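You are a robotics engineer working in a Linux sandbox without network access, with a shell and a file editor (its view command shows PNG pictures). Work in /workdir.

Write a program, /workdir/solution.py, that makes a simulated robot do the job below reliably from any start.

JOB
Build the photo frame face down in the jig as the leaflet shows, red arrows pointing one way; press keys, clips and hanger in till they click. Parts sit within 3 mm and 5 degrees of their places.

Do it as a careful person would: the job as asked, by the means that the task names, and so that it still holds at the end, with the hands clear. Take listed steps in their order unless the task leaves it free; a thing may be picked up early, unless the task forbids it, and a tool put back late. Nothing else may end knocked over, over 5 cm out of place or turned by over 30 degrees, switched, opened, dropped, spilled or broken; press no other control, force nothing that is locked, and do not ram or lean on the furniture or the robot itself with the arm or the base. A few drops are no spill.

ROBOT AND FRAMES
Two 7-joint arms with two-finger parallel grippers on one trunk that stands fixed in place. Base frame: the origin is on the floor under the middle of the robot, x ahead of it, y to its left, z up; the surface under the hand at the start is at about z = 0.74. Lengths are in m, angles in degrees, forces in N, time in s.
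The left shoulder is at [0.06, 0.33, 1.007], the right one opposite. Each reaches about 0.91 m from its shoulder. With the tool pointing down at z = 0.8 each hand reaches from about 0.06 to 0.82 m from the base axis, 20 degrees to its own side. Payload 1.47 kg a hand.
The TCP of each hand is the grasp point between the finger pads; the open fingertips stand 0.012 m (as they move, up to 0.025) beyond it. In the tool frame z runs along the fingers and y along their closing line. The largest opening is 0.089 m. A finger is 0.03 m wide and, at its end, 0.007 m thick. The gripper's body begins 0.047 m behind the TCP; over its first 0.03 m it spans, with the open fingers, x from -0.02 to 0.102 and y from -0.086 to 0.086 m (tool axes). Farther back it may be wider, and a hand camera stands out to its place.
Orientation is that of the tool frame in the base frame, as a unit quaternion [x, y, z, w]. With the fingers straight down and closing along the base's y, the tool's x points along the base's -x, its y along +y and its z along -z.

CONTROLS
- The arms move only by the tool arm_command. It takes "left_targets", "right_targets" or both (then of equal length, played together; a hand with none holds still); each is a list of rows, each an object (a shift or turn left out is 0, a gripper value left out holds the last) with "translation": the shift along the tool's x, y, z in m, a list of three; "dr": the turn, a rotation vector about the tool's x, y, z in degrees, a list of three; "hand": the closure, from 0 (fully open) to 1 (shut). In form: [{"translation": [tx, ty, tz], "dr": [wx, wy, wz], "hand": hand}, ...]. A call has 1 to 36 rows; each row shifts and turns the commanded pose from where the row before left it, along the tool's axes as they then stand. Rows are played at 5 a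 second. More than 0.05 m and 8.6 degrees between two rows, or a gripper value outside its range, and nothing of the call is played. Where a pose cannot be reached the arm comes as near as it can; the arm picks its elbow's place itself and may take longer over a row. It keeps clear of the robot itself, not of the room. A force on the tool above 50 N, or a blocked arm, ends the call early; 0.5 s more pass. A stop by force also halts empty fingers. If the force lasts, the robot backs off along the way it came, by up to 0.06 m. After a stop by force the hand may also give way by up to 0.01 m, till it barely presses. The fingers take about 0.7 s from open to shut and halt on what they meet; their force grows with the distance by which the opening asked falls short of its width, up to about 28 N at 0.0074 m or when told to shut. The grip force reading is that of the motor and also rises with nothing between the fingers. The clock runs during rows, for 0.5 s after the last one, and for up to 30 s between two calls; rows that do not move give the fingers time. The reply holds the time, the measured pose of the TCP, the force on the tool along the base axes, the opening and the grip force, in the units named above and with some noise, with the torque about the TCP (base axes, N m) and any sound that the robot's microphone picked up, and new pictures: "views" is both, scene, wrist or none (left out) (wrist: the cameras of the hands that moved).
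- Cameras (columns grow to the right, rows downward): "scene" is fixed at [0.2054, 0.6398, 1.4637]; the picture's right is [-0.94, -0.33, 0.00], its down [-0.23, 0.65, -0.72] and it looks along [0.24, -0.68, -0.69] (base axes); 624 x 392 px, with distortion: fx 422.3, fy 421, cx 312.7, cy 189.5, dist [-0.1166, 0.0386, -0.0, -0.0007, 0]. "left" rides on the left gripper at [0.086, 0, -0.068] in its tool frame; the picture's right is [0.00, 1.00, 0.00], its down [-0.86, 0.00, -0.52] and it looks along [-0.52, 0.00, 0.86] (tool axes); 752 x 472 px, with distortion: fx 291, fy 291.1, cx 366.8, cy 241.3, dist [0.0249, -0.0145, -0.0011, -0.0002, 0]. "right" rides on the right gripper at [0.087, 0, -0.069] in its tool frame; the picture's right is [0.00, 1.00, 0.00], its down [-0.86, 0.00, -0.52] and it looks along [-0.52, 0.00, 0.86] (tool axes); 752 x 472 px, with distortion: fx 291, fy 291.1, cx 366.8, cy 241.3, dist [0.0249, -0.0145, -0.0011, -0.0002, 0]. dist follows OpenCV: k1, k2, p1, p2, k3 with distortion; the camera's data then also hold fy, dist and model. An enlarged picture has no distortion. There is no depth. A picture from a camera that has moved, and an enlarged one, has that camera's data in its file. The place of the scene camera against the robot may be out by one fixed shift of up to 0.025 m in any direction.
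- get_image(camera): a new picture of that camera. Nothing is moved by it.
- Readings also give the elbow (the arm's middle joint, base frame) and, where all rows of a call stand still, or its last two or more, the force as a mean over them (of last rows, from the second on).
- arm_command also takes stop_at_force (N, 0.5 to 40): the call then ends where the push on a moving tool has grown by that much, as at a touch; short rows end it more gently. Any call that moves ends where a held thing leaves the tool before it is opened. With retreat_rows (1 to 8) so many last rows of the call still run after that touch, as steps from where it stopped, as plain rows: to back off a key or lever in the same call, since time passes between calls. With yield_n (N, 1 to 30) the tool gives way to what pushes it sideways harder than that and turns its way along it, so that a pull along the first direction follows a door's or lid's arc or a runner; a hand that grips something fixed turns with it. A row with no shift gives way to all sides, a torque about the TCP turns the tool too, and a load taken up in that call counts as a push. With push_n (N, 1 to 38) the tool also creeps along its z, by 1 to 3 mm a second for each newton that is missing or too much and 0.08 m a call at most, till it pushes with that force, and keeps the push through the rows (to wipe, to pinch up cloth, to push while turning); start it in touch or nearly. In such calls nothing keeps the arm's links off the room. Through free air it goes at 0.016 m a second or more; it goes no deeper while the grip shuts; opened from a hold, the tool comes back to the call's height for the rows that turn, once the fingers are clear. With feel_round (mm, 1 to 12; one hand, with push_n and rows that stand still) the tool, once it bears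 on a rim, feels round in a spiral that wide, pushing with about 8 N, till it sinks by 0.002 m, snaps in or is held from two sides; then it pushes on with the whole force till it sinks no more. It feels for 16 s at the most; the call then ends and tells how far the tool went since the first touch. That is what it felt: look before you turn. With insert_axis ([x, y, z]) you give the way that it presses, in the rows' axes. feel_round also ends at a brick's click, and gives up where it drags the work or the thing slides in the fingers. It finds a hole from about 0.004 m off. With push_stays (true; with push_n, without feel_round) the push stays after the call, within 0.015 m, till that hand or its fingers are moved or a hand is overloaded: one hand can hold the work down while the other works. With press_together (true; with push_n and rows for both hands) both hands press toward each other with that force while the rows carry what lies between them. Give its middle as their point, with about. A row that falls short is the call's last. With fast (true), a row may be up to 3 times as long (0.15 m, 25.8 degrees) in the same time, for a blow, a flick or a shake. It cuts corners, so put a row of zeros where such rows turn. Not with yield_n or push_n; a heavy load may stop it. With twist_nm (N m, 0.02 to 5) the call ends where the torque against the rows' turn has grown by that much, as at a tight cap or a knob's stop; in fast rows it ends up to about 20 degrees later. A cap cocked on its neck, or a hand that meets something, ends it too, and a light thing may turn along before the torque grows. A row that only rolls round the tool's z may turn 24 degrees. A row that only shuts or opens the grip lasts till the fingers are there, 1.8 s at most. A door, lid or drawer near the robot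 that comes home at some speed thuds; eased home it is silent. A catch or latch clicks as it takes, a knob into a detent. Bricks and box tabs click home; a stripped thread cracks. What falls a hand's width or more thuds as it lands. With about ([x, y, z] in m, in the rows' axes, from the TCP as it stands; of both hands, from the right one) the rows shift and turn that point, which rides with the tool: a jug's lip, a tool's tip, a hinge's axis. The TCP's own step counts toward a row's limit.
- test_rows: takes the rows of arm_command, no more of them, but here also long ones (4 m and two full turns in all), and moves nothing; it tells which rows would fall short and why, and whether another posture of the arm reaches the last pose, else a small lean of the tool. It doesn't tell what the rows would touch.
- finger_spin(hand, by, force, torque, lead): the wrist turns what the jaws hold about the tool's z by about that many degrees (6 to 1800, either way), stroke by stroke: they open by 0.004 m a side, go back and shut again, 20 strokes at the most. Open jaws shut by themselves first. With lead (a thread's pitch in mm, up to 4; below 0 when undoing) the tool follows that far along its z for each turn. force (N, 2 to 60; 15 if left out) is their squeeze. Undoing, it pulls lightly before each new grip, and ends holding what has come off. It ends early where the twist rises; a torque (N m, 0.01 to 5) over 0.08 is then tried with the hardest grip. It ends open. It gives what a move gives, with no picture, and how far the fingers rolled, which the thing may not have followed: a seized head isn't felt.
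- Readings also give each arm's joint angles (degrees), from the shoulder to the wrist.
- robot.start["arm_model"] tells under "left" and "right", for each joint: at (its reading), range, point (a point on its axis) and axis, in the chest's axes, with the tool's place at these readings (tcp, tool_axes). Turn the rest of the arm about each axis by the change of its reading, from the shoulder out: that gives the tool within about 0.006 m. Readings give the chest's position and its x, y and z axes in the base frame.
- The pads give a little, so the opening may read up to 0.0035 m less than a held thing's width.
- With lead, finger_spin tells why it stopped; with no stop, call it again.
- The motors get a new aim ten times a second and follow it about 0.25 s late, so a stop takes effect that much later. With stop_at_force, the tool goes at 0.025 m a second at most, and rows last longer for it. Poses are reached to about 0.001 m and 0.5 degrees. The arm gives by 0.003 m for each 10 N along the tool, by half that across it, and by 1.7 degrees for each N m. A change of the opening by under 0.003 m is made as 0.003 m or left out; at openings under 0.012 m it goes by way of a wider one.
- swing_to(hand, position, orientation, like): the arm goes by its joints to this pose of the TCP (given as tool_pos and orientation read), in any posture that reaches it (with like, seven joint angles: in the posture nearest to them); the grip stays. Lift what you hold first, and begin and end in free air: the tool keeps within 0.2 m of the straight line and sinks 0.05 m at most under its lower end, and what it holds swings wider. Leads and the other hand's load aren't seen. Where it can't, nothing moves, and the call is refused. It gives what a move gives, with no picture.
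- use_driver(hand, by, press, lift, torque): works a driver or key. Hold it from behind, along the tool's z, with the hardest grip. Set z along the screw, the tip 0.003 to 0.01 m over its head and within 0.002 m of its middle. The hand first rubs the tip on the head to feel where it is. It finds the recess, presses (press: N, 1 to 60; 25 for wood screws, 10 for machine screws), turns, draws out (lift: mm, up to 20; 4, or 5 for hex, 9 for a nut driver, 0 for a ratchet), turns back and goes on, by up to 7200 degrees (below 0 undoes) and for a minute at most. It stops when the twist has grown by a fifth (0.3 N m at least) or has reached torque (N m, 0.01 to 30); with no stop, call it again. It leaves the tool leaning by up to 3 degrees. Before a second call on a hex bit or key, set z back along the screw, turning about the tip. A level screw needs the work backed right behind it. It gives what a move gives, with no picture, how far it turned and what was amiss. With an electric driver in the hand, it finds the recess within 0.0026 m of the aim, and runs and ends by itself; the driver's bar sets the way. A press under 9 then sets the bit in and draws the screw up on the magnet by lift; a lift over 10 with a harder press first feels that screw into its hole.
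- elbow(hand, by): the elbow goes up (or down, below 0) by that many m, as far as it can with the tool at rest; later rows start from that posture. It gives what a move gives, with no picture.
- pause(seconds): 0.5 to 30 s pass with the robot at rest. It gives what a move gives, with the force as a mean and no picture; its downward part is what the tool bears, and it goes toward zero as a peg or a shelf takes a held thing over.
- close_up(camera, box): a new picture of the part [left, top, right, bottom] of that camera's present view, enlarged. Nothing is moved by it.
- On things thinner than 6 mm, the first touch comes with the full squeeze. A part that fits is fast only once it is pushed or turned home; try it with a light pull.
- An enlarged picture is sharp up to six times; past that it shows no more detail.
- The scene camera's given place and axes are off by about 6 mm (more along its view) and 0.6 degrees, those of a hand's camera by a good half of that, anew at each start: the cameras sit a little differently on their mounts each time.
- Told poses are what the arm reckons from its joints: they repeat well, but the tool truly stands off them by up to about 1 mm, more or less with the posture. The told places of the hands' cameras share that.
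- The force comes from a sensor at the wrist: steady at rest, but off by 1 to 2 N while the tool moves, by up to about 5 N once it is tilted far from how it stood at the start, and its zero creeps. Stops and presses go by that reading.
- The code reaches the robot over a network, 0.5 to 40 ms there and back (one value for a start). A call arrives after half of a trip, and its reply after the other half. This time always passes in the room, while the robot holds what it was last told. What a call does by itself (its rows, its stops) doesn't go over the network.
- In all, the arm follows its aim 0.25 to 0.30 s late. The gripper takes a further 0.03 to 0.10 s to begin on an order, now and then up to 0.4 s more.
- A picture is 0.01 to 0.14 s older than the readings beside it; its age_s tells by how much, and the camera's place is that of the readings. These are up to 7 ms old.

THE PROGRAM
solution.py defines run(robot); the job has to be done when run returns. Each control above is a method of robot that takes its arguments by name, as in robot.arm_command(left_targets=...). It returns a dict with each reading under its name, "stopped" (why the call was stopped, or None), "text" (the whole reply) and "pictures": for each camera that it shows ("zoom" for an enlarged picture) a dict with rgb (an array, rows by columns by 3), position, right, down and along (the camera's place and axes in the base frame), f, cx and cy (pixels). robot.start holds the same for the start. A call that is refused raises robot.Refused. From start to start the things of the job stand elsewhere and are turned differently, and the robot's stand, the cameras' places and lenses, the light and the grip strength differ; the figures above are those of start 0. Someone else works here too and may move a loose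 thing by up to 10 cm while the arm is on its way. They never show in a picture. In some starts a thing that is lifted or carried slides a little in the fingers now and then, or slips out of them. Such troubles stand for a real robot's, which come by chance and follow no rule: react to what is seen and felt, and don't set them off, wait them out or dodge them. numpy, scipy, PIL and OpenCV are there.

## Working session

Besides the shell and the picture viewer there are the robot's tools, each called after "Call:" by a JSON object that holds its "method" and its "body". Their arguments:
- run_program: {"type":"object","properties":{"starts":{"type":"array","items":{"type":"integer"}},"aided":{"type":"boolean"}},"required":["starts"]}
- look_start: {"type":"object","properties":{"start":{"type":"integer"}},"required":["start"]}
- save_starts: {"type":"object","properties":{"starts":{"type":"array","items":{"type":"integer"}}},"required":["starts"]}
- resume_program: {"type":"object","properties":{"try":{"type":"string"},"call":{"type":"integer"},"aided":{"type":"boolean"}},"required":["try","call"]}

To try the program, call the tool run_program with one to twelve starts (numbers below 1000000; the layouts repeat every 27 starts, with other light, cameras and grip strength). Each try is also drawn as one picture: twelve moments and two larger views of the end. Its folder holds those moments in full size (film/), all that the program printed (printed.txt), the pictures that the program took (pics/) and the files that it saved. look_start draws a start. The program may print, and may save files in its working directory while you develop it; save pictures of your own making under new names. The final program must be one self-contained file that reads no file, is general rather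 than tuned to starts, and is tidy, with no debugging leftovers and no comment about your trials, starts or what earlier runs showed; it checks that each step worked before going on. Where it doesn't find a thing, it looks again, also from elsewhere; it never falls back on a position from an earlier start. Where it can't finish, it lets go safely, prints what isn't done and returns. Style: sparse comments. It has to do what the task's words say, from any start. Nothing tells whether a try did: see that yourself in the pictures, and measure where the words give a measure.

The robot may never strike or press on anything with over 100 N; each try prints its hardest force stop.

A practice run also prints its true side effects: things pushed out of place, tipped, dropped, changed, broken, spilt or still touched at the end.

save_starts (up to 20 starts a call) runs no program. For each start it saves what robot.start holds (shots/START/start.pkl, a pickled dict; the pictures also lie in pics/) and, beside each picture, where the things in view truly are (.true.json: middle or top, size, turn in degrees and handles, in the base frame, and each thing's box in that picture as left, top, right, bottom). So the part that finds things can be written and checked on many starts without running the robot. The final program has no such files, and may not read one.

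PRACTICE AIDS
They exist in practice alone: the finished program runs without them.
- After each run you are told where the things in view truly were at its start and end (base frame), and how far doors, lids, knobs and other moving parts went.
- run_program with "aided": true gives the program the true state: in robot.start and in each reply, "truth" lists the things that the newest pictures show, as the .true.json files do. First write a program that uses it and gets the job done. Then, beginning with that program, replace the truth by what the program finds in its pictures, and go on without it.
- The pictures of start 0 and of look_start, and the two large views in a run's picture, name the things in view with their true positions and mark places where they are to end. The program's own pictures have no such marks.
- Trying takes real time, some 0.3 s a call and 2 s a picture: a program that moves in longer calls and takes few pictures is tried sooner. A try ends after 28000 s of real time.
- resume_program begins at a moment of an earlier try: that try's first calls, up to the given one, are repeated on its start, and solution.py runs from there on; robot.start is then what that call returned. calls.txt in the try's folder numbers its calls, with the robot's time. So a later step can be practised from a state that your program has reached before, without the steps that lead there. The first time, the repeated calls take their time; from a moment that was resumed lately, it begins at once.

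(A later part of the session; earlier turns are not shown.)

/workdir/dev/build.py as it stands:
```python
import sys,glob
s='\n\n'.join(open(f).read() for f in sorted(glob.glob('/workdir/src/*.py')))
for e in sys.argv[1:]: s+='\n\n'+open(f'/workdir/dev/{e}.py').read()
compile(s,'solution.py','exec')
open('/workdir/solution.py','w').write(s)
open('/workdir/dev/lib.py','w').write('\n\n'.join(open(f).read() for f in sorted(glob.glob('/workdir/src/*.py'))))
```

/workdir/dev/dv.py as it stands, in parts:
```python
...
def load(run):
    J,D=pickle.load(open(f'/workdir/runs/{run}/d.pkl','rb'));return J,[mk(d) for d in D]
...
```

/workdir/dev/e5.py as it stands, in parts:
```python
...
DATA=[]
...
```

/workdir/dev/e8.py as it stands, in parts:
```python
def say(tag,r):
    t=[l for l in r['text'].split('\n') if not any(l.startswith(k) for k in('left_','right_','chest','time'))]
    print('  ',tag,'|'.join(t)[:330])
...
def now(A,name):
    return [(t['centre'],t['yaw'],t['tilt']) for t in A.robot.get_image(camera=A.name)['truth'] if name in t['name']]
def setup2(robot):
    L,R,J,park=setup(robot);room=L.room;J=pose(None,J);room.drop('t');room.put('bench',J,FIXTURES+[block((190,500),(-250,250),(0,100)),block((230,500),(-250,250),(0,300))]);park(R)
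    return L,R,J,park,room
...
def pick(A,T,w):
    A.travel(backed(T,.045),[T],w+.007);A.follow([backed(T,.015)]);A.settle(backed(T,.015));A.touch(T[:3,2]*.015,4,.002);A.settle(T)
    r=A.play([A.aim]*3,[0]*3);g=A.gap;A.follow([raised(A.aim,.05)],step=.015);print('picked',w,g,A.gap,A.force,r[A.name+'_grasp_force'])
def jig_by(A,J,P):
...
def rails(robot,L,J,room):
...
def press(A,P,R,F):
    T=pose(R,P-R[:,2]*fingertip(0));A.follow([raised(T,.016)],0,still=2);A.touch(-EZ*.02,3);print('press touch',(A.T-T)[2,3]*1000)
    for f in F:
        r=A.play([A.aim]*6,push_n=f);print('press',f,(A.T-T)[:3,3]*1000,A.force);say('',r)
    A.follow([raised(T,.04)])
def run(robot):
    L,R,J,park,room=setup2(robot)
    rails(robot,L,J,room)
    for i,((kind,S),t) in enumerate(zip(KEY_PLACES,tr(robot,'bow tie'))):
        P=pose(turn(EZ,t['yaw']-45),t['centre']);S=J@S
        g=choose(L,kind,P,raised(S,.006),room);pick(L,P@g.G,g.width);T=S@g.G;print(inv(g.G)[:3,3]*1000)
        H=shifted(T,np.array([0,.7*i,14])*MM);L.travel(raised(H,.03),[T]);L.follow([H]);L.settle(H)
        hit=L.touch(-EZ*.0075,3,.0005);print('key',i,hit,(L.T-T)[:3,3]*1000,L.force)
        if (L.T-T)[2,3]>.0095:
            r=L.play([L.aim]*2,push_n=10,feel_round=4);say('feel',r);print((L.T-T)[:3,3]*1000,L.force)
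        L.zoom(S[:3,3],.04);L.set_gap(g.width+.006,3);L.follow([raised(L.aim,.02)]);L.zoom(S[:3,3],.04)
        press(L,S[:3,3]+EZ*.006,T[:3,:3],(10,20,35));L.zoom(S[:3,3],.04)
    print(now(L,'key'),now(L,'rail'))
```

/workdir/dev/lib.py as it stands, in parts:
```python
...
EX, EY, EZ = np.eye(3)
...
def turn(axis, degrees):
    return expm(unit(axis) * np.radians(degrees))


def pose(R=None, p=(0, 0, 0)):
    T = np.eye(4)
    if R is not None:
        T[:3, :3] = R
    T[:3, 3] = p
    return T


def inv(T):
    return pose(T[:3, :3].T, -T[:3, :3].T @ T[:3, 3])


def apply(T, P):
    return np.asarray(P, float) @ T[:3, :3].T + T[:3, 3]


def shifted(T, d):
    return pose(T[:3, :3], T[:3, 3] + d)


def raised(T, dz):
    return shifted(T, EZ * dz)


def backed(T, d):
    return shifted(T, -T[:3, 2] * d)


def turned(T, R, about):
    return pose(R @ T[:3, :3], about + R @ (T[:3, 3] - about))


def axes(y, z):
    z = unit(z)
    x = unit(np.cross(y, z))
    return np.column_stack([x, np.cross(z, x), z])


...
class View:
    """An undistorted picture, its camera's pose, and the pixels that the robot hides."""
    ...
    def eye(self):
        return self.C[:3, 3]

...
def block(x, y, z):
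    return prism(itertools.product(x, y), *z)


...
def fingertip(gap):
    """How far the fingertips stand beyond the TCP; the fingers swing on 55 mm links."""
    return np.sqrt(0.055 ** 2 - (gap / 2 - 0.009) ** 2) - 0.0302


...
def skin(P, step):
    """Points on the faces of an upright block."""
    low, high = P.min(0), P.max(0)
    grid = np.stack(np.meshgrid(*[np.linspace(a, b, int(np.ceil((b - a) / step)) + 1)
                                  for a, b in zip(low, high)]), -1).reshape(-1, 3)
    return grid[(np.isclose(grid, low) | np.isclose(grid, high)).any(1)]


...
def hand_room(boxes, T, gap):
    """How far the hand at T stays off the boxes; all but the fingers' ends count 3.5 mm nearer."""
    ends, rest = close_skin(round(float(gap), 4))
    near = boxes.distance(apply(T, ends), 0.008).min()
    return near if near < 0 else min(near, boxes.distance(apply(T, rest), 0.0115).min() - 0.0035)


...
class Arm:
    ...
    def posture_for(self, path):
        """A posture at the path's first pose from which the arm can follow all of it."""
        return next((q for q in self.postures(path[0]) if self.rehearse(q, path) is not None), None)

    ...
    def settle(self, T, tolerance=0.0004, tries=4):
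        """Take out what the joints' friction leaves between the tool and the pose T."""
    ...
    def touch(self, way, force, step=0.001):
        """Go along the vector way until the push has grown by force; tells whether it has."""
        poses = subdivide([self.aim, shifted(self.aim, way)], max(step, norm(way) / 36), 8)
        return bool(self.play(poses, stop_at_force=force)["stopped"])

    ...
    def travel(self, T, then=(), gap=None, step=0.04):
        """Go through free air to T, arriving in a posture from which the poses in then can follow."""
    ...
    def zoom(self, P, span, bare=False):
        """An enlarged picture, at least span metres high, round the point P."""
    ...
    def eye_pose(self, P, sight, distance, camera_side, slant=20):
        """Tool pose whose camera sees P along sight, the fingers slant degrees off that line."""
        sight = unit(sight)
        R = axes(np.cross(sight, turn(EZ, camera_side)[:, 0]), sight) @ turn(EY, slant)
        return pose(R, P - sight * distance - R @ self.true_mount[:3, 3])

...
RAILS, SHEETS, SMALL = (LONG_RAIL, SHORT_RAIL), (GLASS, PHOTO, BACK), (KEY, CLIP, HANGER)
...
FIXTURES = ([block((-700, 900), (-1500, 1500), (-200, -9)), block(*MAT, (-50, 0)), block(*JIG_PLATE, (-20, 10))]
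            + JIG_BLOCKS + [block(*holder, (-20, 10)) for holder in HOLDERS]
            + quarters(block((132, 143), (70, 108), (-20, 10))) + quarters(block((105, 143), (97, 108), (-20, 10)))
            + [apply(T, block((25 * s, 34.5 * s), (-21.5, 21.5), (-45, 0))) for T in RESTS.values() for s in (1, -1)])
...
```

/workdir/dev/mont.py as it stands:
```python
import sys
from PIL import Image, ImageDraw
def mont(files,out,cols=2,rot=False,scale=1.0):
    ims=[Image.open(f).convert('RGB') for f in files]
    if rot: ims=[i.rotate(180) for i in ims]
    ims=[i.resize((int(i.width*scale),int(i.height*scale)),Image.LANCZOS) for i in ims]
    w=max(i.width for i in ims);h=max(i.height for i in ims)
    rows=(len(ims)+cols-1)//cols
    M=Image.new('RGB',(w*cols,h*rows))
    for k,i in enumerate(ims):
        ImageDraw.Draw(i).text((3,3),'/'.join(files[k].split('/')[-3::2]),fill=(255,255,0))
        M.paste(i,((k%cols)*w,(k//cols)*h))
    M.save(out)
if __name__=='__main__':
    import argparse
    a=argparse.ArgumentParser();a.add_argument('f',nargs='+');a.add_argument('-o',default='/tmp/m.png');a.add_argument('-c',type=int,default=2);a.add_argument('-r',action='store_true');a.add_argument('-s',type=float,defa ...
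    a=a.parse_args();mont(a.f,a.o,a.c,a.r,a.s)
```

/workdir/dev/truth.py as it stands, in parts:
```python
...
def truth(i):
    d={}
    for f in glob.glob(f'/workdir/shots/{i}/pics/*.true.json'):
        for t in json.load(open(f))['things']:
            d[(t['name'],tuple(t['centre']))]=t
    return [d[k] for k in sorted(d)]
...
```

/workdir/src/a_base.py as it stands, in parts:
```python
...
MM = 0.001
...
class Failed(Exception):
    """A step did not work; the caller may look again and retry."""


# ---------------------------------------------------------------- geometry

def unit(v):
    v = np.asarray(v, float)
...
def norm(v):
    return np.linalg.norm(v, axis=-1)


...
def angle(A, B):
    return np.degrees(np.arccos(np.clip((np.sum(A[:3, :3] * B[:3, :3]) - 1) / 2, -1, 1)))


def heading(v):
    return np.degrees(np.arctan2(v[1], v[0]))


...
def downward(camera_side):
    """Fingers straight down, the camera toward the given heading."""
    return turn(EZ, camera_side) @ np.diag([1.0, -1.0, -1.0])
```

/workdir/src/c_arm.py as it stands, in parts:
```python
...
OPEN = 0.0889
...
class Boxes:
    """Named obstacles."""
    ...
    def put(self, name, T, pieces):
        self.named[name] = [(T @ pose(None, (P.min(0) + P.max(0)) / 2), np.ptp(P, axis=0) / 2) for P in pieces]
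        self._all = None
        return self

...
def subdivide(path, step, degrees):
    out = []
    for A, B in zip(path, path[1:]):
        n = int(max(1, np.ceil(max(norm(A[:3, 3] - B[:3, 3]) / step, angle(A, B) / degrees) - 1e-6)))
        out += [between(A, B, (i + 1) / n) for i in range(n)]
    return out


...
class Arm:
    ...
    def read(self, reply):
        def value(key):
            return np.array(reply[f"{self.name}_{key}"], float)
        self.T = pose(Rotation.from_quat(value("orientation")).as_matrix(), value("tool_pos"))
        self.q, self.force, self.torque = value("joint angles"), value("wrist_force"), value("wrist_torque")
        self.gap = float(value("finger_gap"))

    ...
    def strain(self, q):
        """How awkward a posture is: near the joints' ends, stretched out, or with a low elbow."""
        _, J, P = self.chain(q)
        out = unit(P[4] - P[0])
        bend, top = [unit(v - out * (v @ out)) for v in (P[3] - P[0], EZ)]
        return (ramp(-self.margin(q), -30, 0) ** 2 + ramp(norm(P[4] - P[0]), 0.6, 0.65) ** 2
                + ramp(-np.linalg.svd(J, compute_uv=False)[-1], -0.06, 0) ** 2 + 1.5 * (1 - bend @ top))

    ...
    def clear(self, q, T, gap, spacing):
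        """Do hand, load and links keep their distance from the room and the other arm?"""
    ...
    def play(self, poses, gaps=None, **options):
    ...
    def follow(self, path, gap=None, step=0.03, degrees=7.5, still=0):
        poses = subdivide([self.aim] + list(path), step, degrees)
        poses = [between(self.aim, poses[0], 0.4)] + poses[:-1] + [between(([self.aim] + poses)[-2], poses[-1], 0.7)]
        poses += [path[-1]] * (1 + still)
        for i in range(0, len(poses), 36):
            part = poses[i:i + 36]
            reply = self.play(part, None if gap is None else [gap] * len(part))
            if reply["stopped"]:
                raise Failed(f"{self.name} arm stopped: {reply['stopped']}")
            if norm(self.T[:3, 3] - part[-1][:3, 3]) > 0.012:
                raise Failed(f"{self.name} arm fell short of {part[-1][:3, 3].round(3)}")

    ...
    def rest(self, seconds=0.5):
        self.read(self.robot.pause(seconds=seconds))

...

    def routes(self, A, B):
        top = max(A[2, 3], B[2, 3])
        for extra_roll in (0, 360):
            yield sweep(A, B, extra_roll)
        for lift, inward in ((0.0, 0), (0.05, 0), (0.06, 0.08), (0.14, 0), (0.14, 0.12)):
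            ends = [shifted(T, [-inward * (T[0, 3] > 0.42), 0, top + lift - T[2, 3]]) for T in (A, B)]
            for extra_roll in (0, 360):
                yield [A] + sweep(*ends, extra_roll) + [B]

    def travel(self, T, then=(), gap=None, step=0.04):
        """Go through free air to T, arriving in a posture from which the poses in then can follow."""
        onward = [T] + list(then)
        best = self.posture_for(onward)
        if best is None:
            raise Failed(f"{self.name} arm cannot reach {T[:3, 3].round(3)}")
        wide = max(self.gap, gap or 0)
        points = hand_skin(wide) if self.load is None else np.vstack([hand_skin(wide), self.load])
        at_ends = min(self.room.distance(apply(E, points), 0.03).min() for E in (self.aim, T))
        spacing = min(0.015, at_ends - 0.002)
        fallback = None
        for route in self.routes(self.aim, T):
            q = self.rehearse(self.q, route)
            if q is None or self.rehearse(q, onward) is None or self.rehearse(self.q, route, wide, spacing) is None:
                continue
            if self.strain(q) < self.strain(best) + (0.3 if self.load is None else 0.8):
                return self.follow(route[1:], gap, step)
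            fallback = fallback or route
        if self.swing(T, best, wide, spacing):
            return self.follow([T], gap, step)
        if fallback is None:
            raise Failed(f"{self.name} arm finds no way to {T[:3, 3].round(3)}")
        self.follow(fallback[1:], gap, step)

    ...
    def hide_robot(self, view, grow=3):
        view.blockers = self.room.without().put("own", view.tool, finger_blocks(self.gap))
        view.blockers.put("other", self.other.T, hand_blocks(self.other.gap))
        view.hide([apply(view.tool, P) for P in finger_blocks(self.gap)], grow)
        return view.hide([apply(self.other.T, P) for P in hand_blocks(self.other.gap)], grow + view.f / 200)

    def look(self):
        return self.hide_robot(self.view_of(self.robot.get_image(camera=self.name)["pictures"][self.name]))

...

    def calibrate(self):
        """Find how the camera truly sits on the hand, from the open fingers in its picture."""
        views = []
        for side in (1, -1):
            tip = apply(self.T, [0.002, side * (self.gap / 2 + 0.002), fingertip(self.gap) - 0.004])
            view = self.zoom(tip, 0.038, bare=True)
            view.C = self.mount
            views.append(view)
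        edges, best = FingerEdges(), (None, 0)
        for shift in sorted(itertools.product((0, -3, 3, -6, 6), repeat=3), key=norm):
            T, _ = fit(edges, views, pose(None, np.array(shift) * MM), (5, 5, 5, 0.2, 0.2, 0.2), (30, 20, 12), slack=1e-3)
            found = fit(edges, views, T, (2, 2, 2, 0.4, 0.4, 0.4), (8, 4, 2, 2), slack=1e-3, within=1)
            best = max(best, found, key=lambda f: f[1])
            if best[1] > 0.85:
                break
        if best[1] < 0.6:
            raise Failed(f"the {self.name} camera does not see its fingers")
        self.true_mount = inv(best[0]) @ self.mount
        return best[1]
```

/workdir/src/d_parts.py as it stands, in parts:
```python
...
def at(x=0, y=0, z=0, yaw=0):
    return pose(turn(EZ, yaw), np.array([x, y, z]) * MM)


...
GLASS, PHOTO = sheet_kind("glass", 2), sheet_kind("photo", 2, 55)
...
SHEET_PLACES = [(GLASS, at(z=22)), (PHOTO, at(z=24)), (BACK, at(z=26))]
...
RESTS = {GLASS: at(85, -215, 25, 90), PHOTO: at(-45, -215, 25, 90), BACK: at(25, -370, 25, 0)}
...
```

```bash
cd /workdir/runs/012_start0 && tail -14 calls.txt | cut -c1-260; ls pics | tail -8; python3 ../../dev/mont.py $(ls pics/*zoom.png | tail -2) $(ls film/*.png | tail -2)
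```

```text
120 180.5 s arm_command
121 181.2 s arm_command
122 182.0 s arm_command
123 185.5 s arm_command
124 185.6 s close_up
125 186.9 s arm_command
126 188.1 s arm_command
127 188.1 s close_up
128 189.7 s arm_command
129 193.3 s arm_command
130 195.1 s arm_command
131 196.8 s arm_command
132 198.6 s arm_command
133 199.9 s arm_command
014_zoom.json
014_zoom.png
126_left.json
126_left.png
150_zoom.json
150_zoom.png
153_zoom.json
153_zoom.png
```

View /tmp/m.png

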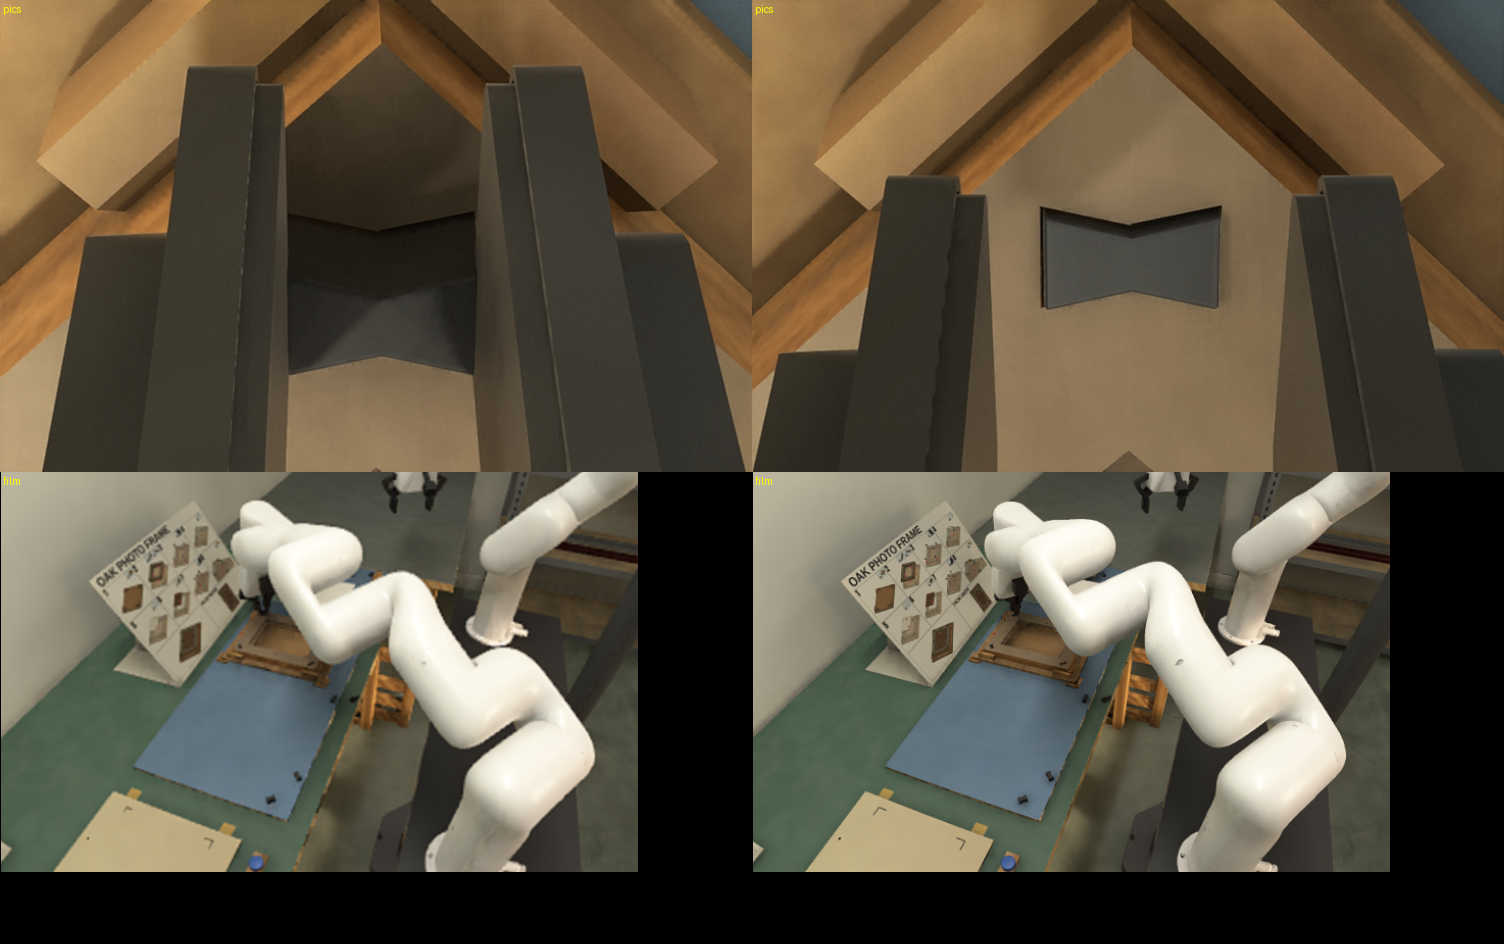

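```bash
cd /workdir && python3 - <<'E'
s=open('src/c_arm.py').read()
s=s.replace('''    def routes(self, A, B):''','''    def withdraw(self, way):
        """Leave a contact; only in free air does the reading tell where the arm is aimed."""
        self.play(subdivide([self.aim, shifted(self.aim, way)], 0.008, 8))
        self.aim = pose(self.aim[:3, :3], self.T[:3, 3])

    def routes(self, A, B):''')
open('src/c_arm.py','w').write(s)
s=open('dev/e8.py').read()
s=s.replace("def setup2(robot):\n","""class Tap:
    def __init__(s,r): s.r=r;s.n=0
    def __getattr__(s,k):
        f=getattr(s.r,k)
        if k in('start','Refused'): return f
        def g(**a):
            o=f(**a);s.n+=1
            t=[l for l in o['text'].split('\\n') if not any(l.startswith(k) for k in('left_','right_','chest','time','left joints','right joints'))]
            if t and k in('arm_command','swing_to'): print('   #',s.n,'|'.join(t)[:260])
            return o
        return g
def setup2(robot):
    robot=Tap(robot)
""")
s=s.replace(";say('',r)","").replace("say('feel',r);","").replace("A.follow([raised(T,.04)])","A.withdraw(-A.T[:3,2]*.02);A.follow([raised(T,.04)])").replace("print('picked',w,g,A.gap,A.force,r[A.name+'_grasp_force'])","print('picked',g,A.gap)")
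open('dev/e8.py','w').write(s)
E
python3 dev/build.py e5 e8
```

```text
(no output)
```

Call:
{"method": "run_program", "body": {"starts": [0], "aided": true}}

```text
start 0: the program ran to its end; ended at 335 s after 209 calls; force stops 0; side effects: none; picture: runs/013_start0/film.png
truly, at the start (base frame, m): short frame rail middle [0.555, 0.155, 0.759], turned 0.0 degrees; long frame rail middle [0.555, 0.083, 0.759], turned 0.0 degrees; short frame rail middle [0.555, 0.227, 0.759], turned 0.0 degrees; long frame rail middle [0.555, 0.299, 0.759], turned 0.0 degrees; small glass pane middle [0.63, -0.297, 0.775], turned 0.0 degrees; mounted photo middle [0.5, -0.297, 0.775], turned 0.0 degrees; photo back middle [0.57, -0.452, 0.776], turned -90.0 degrees; bow tie key middle [0.511, 0.342, 0.755], turned -149.0 degrees; back clip middle [0.334, 0.028, 0.745], turned 136.0 degrees; bow tie key middle [0.377, 0.052, 0.755], turned 134.0 degrees; back clip middle [0.334, -0.396, 0.745], turned -170.0 degrees; bow tie key middle [0.379, 0.261, 0.755], turned -180.0 degrees; back clip middle [0.426, -0.48, 0.754], turned 168.0 degrees; bow tie key middle [0.407, 0.323, 0.755], turned -90.0 degrees; back clip middle [0.485, -0.458, 0.754], turned -148.0 degrees; toothed brass hanger middle [0.663, -0.413, 0.754], turned 42.0 degrees
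truly, at the end (base frame, m): short frame rail middle [0.457, -0.083, 0.768], turned 90.0 degrees; long frame rail middle [0.545, -0.019, 0.768], turned 0.0 degrees; short frame rail middle [0.635, -0.083, 0.768], turned -90.0 degrees; long frame rail middle [0.546, -0.147, 0.768], turned -180.0 degrees; small glass pane middle [0.63, -0.297, 0.775], turned 0.0 degrees; mounted photo middle [0.5, -0.297, 0.775], turned 0.0 degrees; photo back middle [0.57, -0.452, 0.776], turned -90.0 degrees; back clip middle [0.334, 0.028, 0.745], turned 136.0 degrees; back clip middle [0.334, -0.396, 0.745], turned -170.0 degrees; bow tie key middle [0.454, -0.15, 0.772], turned 1.0 degrees; back clip middle [0.427, -0.48, 0.754], turned 168.0 degrees; bow tie key middle [0.454, -0.016, 0.772], turned 92.0 degrees; back clip middle [0.485, -0.458, 0.754], turned -148.0 degrees; toothed brass hanger middle [0.663, -0.413, 0.754], turned 42.0 degrees; joining jig middle [0.546, -0.083, 0.76], turned -90.0 degrees; photo frame job board middle [0.53, -0.082, 0.757], turned -90.0 degrees
eft hand): it sank and bears again, or is held from two sides; the commanded pose is now the measured one
[1.1  0.7  4.31] [-0.4  0.1  1.2]
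   # 139 stopped in row 19 (left hand): the force on the tool changed by as much as was asked; the commanded pose now lies on the row's line, as far along as the tool got
press touch 0.7413601350217958
press 10 [ 1.2  -0.5   0.24] [-1.8  1.5  9.3]
   # 141 heard: snap
press 20 [ 1.2  -0.6  -0.76] [-7.7  5.2 20.7]
press 35 [ 1.5  -0.9  -0.76] [-15.6  10.   34.9]
picked 0.0099 0.0099
[ 0.    0.   26.09]
   # 165 stopped in row 12 (left hand): the force on the tool changed by as much as was asked; the commanded pose now lies on the row's line, as far along as the tool got
key 2 True [-0.3   1.5  11.11] [ 0.1 -0.1  0.6]
   # 166 the left tool went since the first touch: [0.0005, -0.0005, -0.0069]|stopped in row 2 (left hand): it sank and bears again, or is held from two sides; the commanded pose is now the measured one
[0.9  0.3  4.31] [0.2 0.  1.1]
   # 172 stopped in row 17 (left hand): the force on the tool changed by as much as was asked; the commanded pose now lies on the row's line, as far along as the tool got
press touch 0.6413601350218068
press 10 [ 0.7  -0.7   0.24] [-2.1  2.7  9.2]
   # 174 heard: snap
press 20 [ 1.3  -1.4  -0.66] [-5.9  7.6 20.5]
press 35 [ 1.4  -1.9  -0.66] [-9.7 13.3 35.5]
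picked 0.0099 0.0099
[ 0.    0.   26.09]
   # 194 stopped in row 10 (left hand): the force on the tool changed by as much as was asked; the commanded pose now lies on the row's line, as far along as the tool got
key 3 True [-0.4   2.   10.61] [ 0.2 -0.1  0.8]
   # 195 the left tool went since the first touch: [-0.0011, -0.003, -0.0066]|stopped in row 2 (left hand): it sank and bears again, or is held from two sides; the commanded pose is now the measured one
[-0.8  -1.7   4.01] [0.4 0.3 0.3]
   # 201 stopped in row 19 (left hand): the force on the tool changed by as much as was asked; the commanded pose now lies on the row's line, as far along as the tool got
press touch 0.5413601350218178
press 10 [ 1.4  -0.5   0.04] [-2.2  1.7  9.2]
   # 203 heard: snap
press 20 [ 1.6  -0.7  -0.66] [-5.3  6.1 20.5]
press 35 [ 1.9  -0.8  -0.76] [-10.8  11.1  34. ]
[([0.638, -0.15, 0.773], 89.0, 0), ([0.637, -0.015, 0.772], 1.0, 0), ([0.454, -0.15, 0.772], 1.0, 0), ([0.454, -0.016, 0.772], 92.0, 0)] [([0.457, -0.083, 0.768], 90.0, 0), ([0.545, -0.019, 0.768], 0.0, 0), ([0.635, -0.083, 0.768], -90.0, 0), ([0.546, -0.147, 0.768], -180.0, 0)]
```

```bash
cd /workdir && cut -c1-150 runs/013_start0/printed.txt | sed -n 14,42p; python3 dev/mont.py $(ls runs/013_start0/pics/*zoom.png | tail -12 | head -6) -c 3 -s .6
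```

```text
[-10.    -0.    26.99]
key 0 False [-0.05  0.85  6.48] [0.2 0.  0.2]
   # 110 stopped in row 18 (left hand): the force on the tool changed by as much as was asked; the commanded pose now lies on the row's line, as far a
press touch 1.9068649340402422
press 10 [ 0.65 -0.65  1.91] [-3.8  3.9  9.6]
press 20 [ 1.65 -1.45  1.91] [-7.2  7.9 19.2]
press 35 [ 3.85 -3.35  1.81] [-13.1  12.3  32.2]
picked 0.0099 0.0099
[ 0.    0.   26.09]
   # 132 stopped in row 11 (left hand): the force on the tool changed by as much as was asked; the commanded pose now lies on the row's line, as far a
key 1 True [ 0.2   1.6  11.01] [0.3 0.1 0.6]
   # 133 the left tool went since the first touch: [0.0003, -0.0003, -0.0068]|stopped in row 2 (left hand): it sank and bears again, or is held from t
[1.1  0.7  4.31] [-0.4  0.1  1.2]
   # 139 stopped in row 19 (left hand): the force on the tool changed by as much as was asked; the commanded pose now lies on the row's line, as far a
press touch 0.7413601350217958
press 10 [ 1.2  -0.5   0.24] [-1.8  1.5  9.3]
   # 141 heard: snap
press 20 [ 1.2  -0.6  -0.76] [-7.7  5.2 20.7]
press 35 [ 1.5  -0.9  -0.76] [-15.6  10.   34.9]
picked 0.0099 0.0099
[ 0.    0.   26.09]
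   # 165 stopped in row 12 (left hand): the force on the tool changed by as much as was asked; the commanded pose now lies on the row's line, as far a
key 2 True [-0.3   1.5  11.11] [ 0.1 -0.1  0.6]
   # 166 the left tool went since the first touch: [0.0005, -0.0005, -0.0069]|stopped in row 2 (left hand): it sank and bears again, or is held from t
[0.9  0.3  4.31] [0.2 0.  1.1]
   # 172 stopped in row 17 (left hand): the force on the tool changed by as much as was asked; the commanded pose now lies on the row's line, as far a
press touch 0.6413601350218068
press 10 [ 0.7  -0.7   0.24] [-2.1  2.7  9.2]
   # 174 heard: snap
```

View /tmp/m.png

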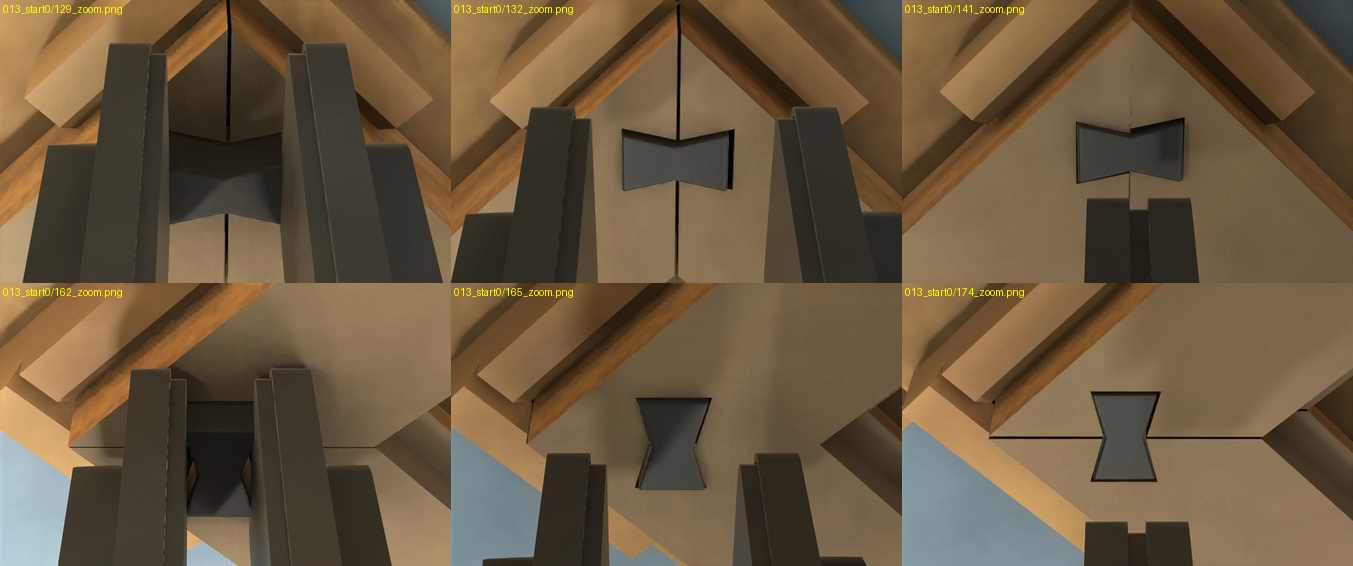

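```bash
cd /workdir
cat > dev/e9.py <<'E'
def pinch(P,u,e,th,gap,D,sign):
    z=u*np.cos(np.radians(th))-EZ*np.sin(np.radians(th));v=u*np.sin(np.radians(th))+EZ*np.cos(np.radians(th))
    return P@pose(axes(sign*v,z),e+v*gap/2-z*(fingertip(gap)-D))
def run(robot):
    L,R,J,park,room=setup2(robot);J=raised(J,-.0005)
    rails(robot,L,J,room)
    for (kind,S),m,th,name in zip(SHEET_PLACES,(EY,-EX,-EX),(56,52,40),('glass','mounted','photo back')):
        S=J@S;P=J@RESTS[kind];u=-m;e=m*kind.size/2;t=kind.size[2];D=.011;Ln=abs(m@kind.size)
        if kind is GLASS: S=S@at(yaw=180)
        gap=.002+(t+.002+D*np.sin(np.radians(th)))/np.cos(np.radians(th))
        c=[]
        for sg in(1,-1):
            q=[R.posture_for([backed(T,.06),T]) for T in (pinch(X,u,e,th,gap,D,sg) for X in(P,S))]
            if all(k is not None for k in q): c.append((sum(map(R.strain,q)),sg))
        sg=min(c)[1];T=pinch(P,u,e,th,gap,D,sg);T=shifted(T,-T[:3,1]*sg*.002)
        print(name,gap,sg,hand_room(room,T,gap))
        L.travel(L.eye_pose(J[:3,3]+[0,0,.03],(0.1,-1,-1.2),.3,180,20))
        R.travel(backed(T,.05),[T],gap);R.follow([backed(T,.025)]);R.settle(backed(T,.025));R.touch(T[:3,2]*.025,3,.002)
        R.play([R.aim]*4,[0]*4);print('shut',R.gap,R.force,now(L,name));L.zoom(P[:3,3],.15)
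        for dz in (.01,.02,.03,.04,.04):
            R.follow([raised(R.aim,dz)],step=.006);print(dz,R.gap,R.force,now(L,name))
        L.zoom(R.T[:3,3]-[0,0,.04],.2)
        G=pinch(np.eye(4),u,e,0,t,D,sg);R.load=apply(inv(G),kind.skin[::40])
        print('pred',apply(R.T@inv(G),kind.middle)*1000)
        far=apply(S,-e);ax=np.cross(EZ,S[:3,:3]@u);uw=S[:3,:3]@u
        Sp=lambda a:turned(S,turn(ax,a),far)
        H=shifted(Sp(th),-uw*.002)@G
        R.travel(raised(H,.04),[H]);R.follow([raised(H,.015)]);R.settle(raised(H,.015));print('hover',apply(R.T@inv(G),kind.middle)*1000,now(L,name))
        R.touch(-EZ*.02,1.5,.0006);print('down',(R.T-H)[:3,3]*1000);L.zoom(S[:3,3],.15)
        off=R.aim[:3,3]-H[:3,3]
        a1=np.degrees(np.arcsin((.030+.001-(S[2,3]-J[2,3])+D*np.sin(np.radians(th))+.007*np.cos(np.radians(th)))/Ln))
        ps=[];gs=[]
        for a in np.linspace(th,a1,24):
            f=np.radians(th-a);g=D*np.tan(f)+t/np.cos(f)+.004
            ps.append(shifted(pinch(np.eye(4),uw,apply(Sp(a),e),th,g,D,sg),off*0));gs.append(g)
        for k in range(0,24,8): R.play(ps[k:k+8],gs[k:k+8]);print('low',R.gap,R.force,now(L,name))
        L.zoom(S[:3,3],.15)
        R.follow([shifted(R.aim,-uw*.015)],step=.001);R.load=None;R.follow([backed(raised(R.aim,.02),.04)]);print('end',now(L,name));L.zoom(S[:3,3],.15)
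E
python3 dev/build.py e5 e8 e9
```

```text
(no output)
```

Call:
{"method": "run_program", "body": {"starts": [0], "aided": true}}

```text
start 0: the program ran to its end; ended at 323 s after 227 calls; force stops 0; side effects: none; picture: runs/014_start0/film.png
truly, at the start (base frame, m): short frame rail middle [0.555, 0.155, 0.759], turned 0.0 degrees; long frame rail middle [0.555, 0.083, 0.759], turned 0.0 degrees; short frame rail middle [0.555, 0.227, 0.759], turned 0.0 degrees; long frame rail middle [0.555, 0.299, 0.759], turned 0.0 degrees; small glass pane middle [0.63, -0.297, 0.775], turned 0.0 degrees; mounted photo middle [0.5, -0.297, 0.775], turned 0.0 degrees; photo back middle [0.57, -0.452, 0.776], turned -90.0 degrees; bow tie key middle [0.511, 0.342, 0.755], turned -149.0 degrees; back clip middle [0.334, 0.028, 0.745], turned 136.0 degrees; bow tie key middle [0.377, 0.052, 0.755], turned 134.0 degrees; back clip middle [0.334, -0.396, 0.745], turned -170.0 degrees; bow tie key middle [0.379, 0.261, 0.755], turned -180.0 degrees; back clip middle [0.426, -0.48, 0.754], turned 168.0 degrees; bow tie key middle [0.407, 0.323, 0.755], turned -90.0 degrees; back clip middle [0.485, -0.458, 0.754], turned -148.0 degrees; toothed brass hanger middle [0.663, -0.413, 0.754], turned 42.0 degrees
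truly, at the end (base frame, m): short frame rail middle [0.456, -0.082, 0.768], turned 90.0 degrees; long frame rail middle [0.545, -0.018, 0.768], turned 0.0 degrees; short frame rail middle [0.634, -0.082, 0.768], turned -90.0 degrees; long frame rail middle [0.546, -0.146, 0.768], turned -180.0 degrees; small glass pane middle [0.546, -0.082, 0.771], turned 90.0 degrees; mounted photo middle [0.546, -0.081, 0.773], turned -90.0 degrees; photo back middle [0.546, -0.082, 0.776], turned -90.0 degrees; bow tie key middle [0.511, 0.342, 0.755], turned -149.0 degrees; back clip middle [0.334, 0.028, 0.745], turned 136.0 degrees; bow tie key middle [0.377, 0.052, 0.755], turned 134.0 degrees; back clip middle [0.334, -0.396, 0.745], turned -170.0 degrees; bow tie key middle [0.379, 0.261, 0.755], turned -180.0 degrees; back clip middle [0.426, -0.48, 0.754], turned 168.0 degrees; bow tie key middle [0.407, 0.323, 0.755], turned -90.0 degrees; back clip middle [0.485, -0.458, 0.754], turned -148.0 degrees; toothed brass hanger middle [0.663, -0.413, 0.754], turned 42.0 degrees
.04 0.0021 [ 0.   0.3 -0.7] [([0.617, -0.297, 0.877], 0.0, 56)]
pred [ 616.76 -296.37  877.9 ]
hover [545.85 -60.32 828.91] [([0.546, -0.061, 0.828], 90.0, 56)]
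   # 133 stopped in row 28 (right hand): the force on the tool changed by as much as was asked; the commanded pose now lies on the row's line, as far along as the tool got
down [0.8  0.7  0.02]
low 0.0091 [-0.5  0.3 -0.1] [([0.546, -0.068, 0.805], 90.0, 43)]
low 0.0117 [-0.4 -0.2  0. ] [([0.546, -0.076, 0.795], 90.0, 28)]
low 0.0177 [-0.1 -0.2 -0.1] [([0.546, -0.08, 0.781], 90.0, 12)]
end [([0.546, -0.081, 0.771], 90.0, 0)]
mounted 0.022576434936054844 1 0.008
shut 0.014 [-0.7  0.2  3.7] [([0.5, -0.296, 0.776], 0.0, 1)]
0.01 0.012 [-0.8  0.   3. ] [([0.5, -0.296, 0.779], 0.0, 7)]
0.02 0.0088 [-0.5  2.4  1.9] [([0.5, -0.296, 0.786], 0.0, 17)]
0.03 0.0052 [-0.4  2.   0.8] [([0.499, -0.302, 0.799], 0.0, 31)]
0.04 0.0029 [-0.5  1.6  0.2] [([0.5, -0.312, 0.825], 0.0, 45)]
0.04 0.0021 [-0.5  0.5 -0.5] [([0.499, -0.319, 0.86], 0.0, 52)]
pred [ 499.9  -319.79  860.36]
hover [572.77 -81.48 847.8 ] [([0.573, -0.081, 0.847], -90.0, 52)]
   # 174 stopped in row 18 (right hand): the force on the tool changed by as much as was asked; the commanded pose now lies on the row's line, as far along as the tool got
down [0.13 0.4  5.19]
low 0.0081 [0.  0.5 0.2] [([0.562, -0.082, 0.823], -90.0, 38)]
low 0.012 [-0.1  0.5  0.2] [([0.552, -0.082, 0.805], -90.0, 23)]
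low 0.0179 [-0.2  0.5  0.1] [([0.547, -0.081, 0.784], -90.0, 7)]
end [([0.546, -0.081, 0.773], -90.0, 0)]
photo back 0.018409836034277607 -1 0.006873875391818236
shut 0.0117 [-1.   0.7  3.3] [([0.571, -0.452, 0.776], -90.0, 1)]
0.01 0.0099 [0.4 1.2 3. ] [([0.572, -0.452, 0.78], -90.0, 7)]
0.02 0.0075 [1.3 0.9 2. ] [([0.57, -0.452, 0.786], -90.0, 16)]
0.03 0.0047 [1.7 0.8 1.1] [([0.563, -0.452, 0.801], -90.0, 30)]
0.04 0.0036 [ 0.1  0.7 -0.4] [([0.557, -0.452, 0.83], -90.0, 40)]
0.04 0.0036 [ 0.1  0.6 -0.5] [([0.557, -0.452, 0.871], -90.0, 40)]
pred [ 556.44 -452.67  871.53]
hover [562.07 -81.65 840.14] [([0.563, -0.081, 0.84], -90.0, 40)]
   # 215 stopped in row 28 (right hand): the force on the tool changed by as much as was asked; the commanded pose now lies on the row's line, as far along as the tool got
down [-0.28 -0.   -1.41]
low 0.0081 [-0.1  0.8  0.1] [([0.556, -0.082, 0.814], -90.0, 30)]
low 0.012 [0.2 0.7 0.3] [([0.55, -0.082, 0.799], -90.0, 18)]
low 0.0151 [-0.4  0.3  0.3] [([0.547, -0.082, 0.784], -90.0, 7)]
end [([0.546, -0.082, 0.776], -90.0, 0)]
```

```bash
cd /workdir && df -h . | tail -1
python3 - <<'E'
s=open('src/c_arm.py').read()
s=s.replace('''    def calibrate(self):''','''    def vantage(self, P, sight, distance):
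        """Bring the camera to where it sees P along sight; tells whether the arm got there."""
        poses = [self.eye_pose(P, sight, distance, side, slant) for slant in (12, 33) for side in range(5, 360, 30)]
        poses.sort(key=lambda T: angle(T, self.T) / 150 + 2 * T[2, 2])
        options = []
        for T in poses:
            q = self.posture_for([T]) if T[2, 2] < -0.6 and (distance < 0.2 or sight @ T[:3, 2] > 0.95) else None
            if q is not None and self.clear(q, T, OPEN, 0.015):
                options.append((self.strain(q) + angle(T, self.T) / 200 + T[2, 2], T))
                if len(options) == 4 or self.strain(q) < 0.1:
                    break
        for _, T in sorted(options, key=lambda option: option[0]):
            try:
                self.travel(T, gap=OPEN)
            except NoWay:
                continue
            self.rest()
            return True
        return False

    def calibrate(self):''')
s=s.replace('raise Failed(f"{self.name} arm cannot reach','raise NoWay(f"{self.name} arm cannot reach').replace('raise Failed(f"{self.name} arm finds no way','raise NoWay(f"{self.name} arm finds no way').replace('raise Failed(f"{self.name} arm fell short','raise NoWay(f"{self.name} arm fell short')
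open('src/c_arm.py','w').write(s)
s=open('src/a_base.py').read()
s=s.replace('''retry."""
''','''retry."""


class NoWay(Failed):
    """An arm cannot get to a pose."""
''')
s+='''

def sight_from(azimuth, tilt):
    """A line of sight tilted off the plumb line, the eye toward the given heading."""
    return turn(EZ, azimuth) @ turn(EY, tilt) @ -EZ
'''
open('src/a_base.py','w').write(s)
E
cat > dev/tap.py <<'E'
import pickle,time
np.set_printoptions(precision=2,suppress=True,linewidth=200)
LOG=open('log.txt','w');DATA=[];TRUE={}
def log(*a): print(*a,file=LOG,flush=True)
class Tap:
    n=0;pics=0;t=0
    def __init__(s,r): s.r=r
    def __getattr__(s,k):
        f=getattr(s.r,k)
        if k in('start','Refused'): return f
        def g(**a):
            o=f(**a);Tap.n+=1;Tap.t=o.get('time',Tap.t)
            if k in('get_image','close_up'): Tap.pics+=1;TRUE[Tap.pics-1]=o.get('truth')
            t=[l for l in o['text'].split('\n') if not any(l.startswith(k) for k in('left_','right_','chest','time','left joints','right joints'))]
            if t and k in('arm_command','swing_to'): log('   #',Tap.n,'|'.join(t).split('; the commanded')[0][:260])
            return o
        return g
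_vo=Arm.view_of
def view_of(self,pic):
    v=_vo(self,pic);v.index=Tap.pics-1;v.arm=self.name;v.call=Tap.n
    DATA.append(dict(index=v.index,arm=self.name,call=Tap.n,C=v.C,tool=v.tool,gap=self.gap,other=(self.other.T,self.other.gap),room=dict(self.room.named),pic={k:pic.get(k) for k in('f','fy','cx','cy','dist') if pic.get(k) is not None}))
    return v
Arm.view_of=view_of
def dump(extra=None): pickle.dump((extra,DATA,TRUE),open('d.pkl','wb'))
E
cat > dev/e10.py <<'E'
def run(robot):
    robot=Tap(robot);room=Boxes();L=Arm(robot,'left',room);R=Arm(robot,'right',room);L.other=R;R.other=L
    J=pose(None,np.array([t for t in robot.start['truth'] if t['name']=='mounted photo'][0]['centre'])+[.045,.215,-.0265])
    room.put('bench',J,FIXTURES).put('leaflet',J,[block((200,500),(-200,200),(0,60)),block((240,500),(-200,200),(0,300))])
    for k in SHEETS: room.put(k.name,J@RESTS[k],k.boxes)
    def park(A):
        T=pose(downward(-A.side*60),[0.3,A.side*0.5,1.02])
        if norm(A.T[:3,3]-T[:3,3])>.02: A.travel(T)
    def shot(A,P,s,d,span,**tag):
        park(A.other)
        if A.vantage(P,s,d): A.zoom(P,span) if span else A.look();DATA[-1].update(P=P,**tag);return True
        log('no view',P,s)
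    try:
        shot(L,np.array([.52,-.02,.75]),-EZ,.48,0,tag='over')
        for A in (R,L):
            park(A.other);A.travel(pose(downward(-A.side*120),J[:3,3]+[-.03,0,.06]));A.rest();log(A.calibrate())
        for A in (L,R):
            for x,y in((-115,0),(95,0),(95,310),(-115,310)):
                if y or A is L: any(shot(A,apply(J,np.array([x,y*A.side,0])*MM),sight_from(180,t),.33,.24,tag='survey') for t in(0,15,30))
            tt={(t['name'],tuple(np.round(t['centre'],2))):t for l in [robot.start['truth']]+list(TRUE.values()) for t in l}
            for t in tt.values():
                P=np.array(t['centre'])
                if (P[1]>0)==(A is L) and t['name'] in('bow tie key','back clip','toothed brass hanger'):
                    P=P+np.random.randn(3)*.0015;az=heading(P-J[:3,3]) if P[2]<J[2,3]+.002 else heading(A.shoulder-P)
                    for s in(-EZ,sight_from(az-45,35),sight_from(az+45,35)): shot(A,P,s,.15,.06 if 'hang' in t['name'] else .04,tag='part',truth=t)
    finally: dump(J)
E
python3 dev/build.py tap e10
cat >> dev/dv.py <<'E'
import glob
class Run:
    def __init__(s,name):
        s.dir=glob.glob(f'/workdir/runs/{name}')[-1];s.name=s.dir.split('/')[-1];s.extra,s.D,s.true=pickle.load(open(s.dir+'/d.pkl','rb'))
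        s.files=sorted((f for f in glob.glob(s.dir+'/pics/*.png') if '/000_' not in f),key=lambda f:int(f.split('/')[-1].split('_')[0]))
    def view(s,i):
        d=s.D[i];v=View(dict(d['pic'],rgb=cv2.imread(s.files[d['index']])[...,::-1]),d['C'],d['tool'],d['gap'])
        class A: pass
        a=A();a.room=Boxes();a.room.named=d['room'];a.gap=d['gap'];a.other=A();a.other.T,a.other.gap=d['other'];v.d=d
        return Arm.hide_robot(a,v)
    def tagged(s,tag): return [i for i,d in enumerate(s.D) if d.get('tag')==tag]
def runs(pat): return [Run(f.split('/')[-1]) for f in sorted(glob.glob('/workdir/runs/'+pat))]
E
```

```text
/dev/vda        252G  1.9G   80G   3% /
```

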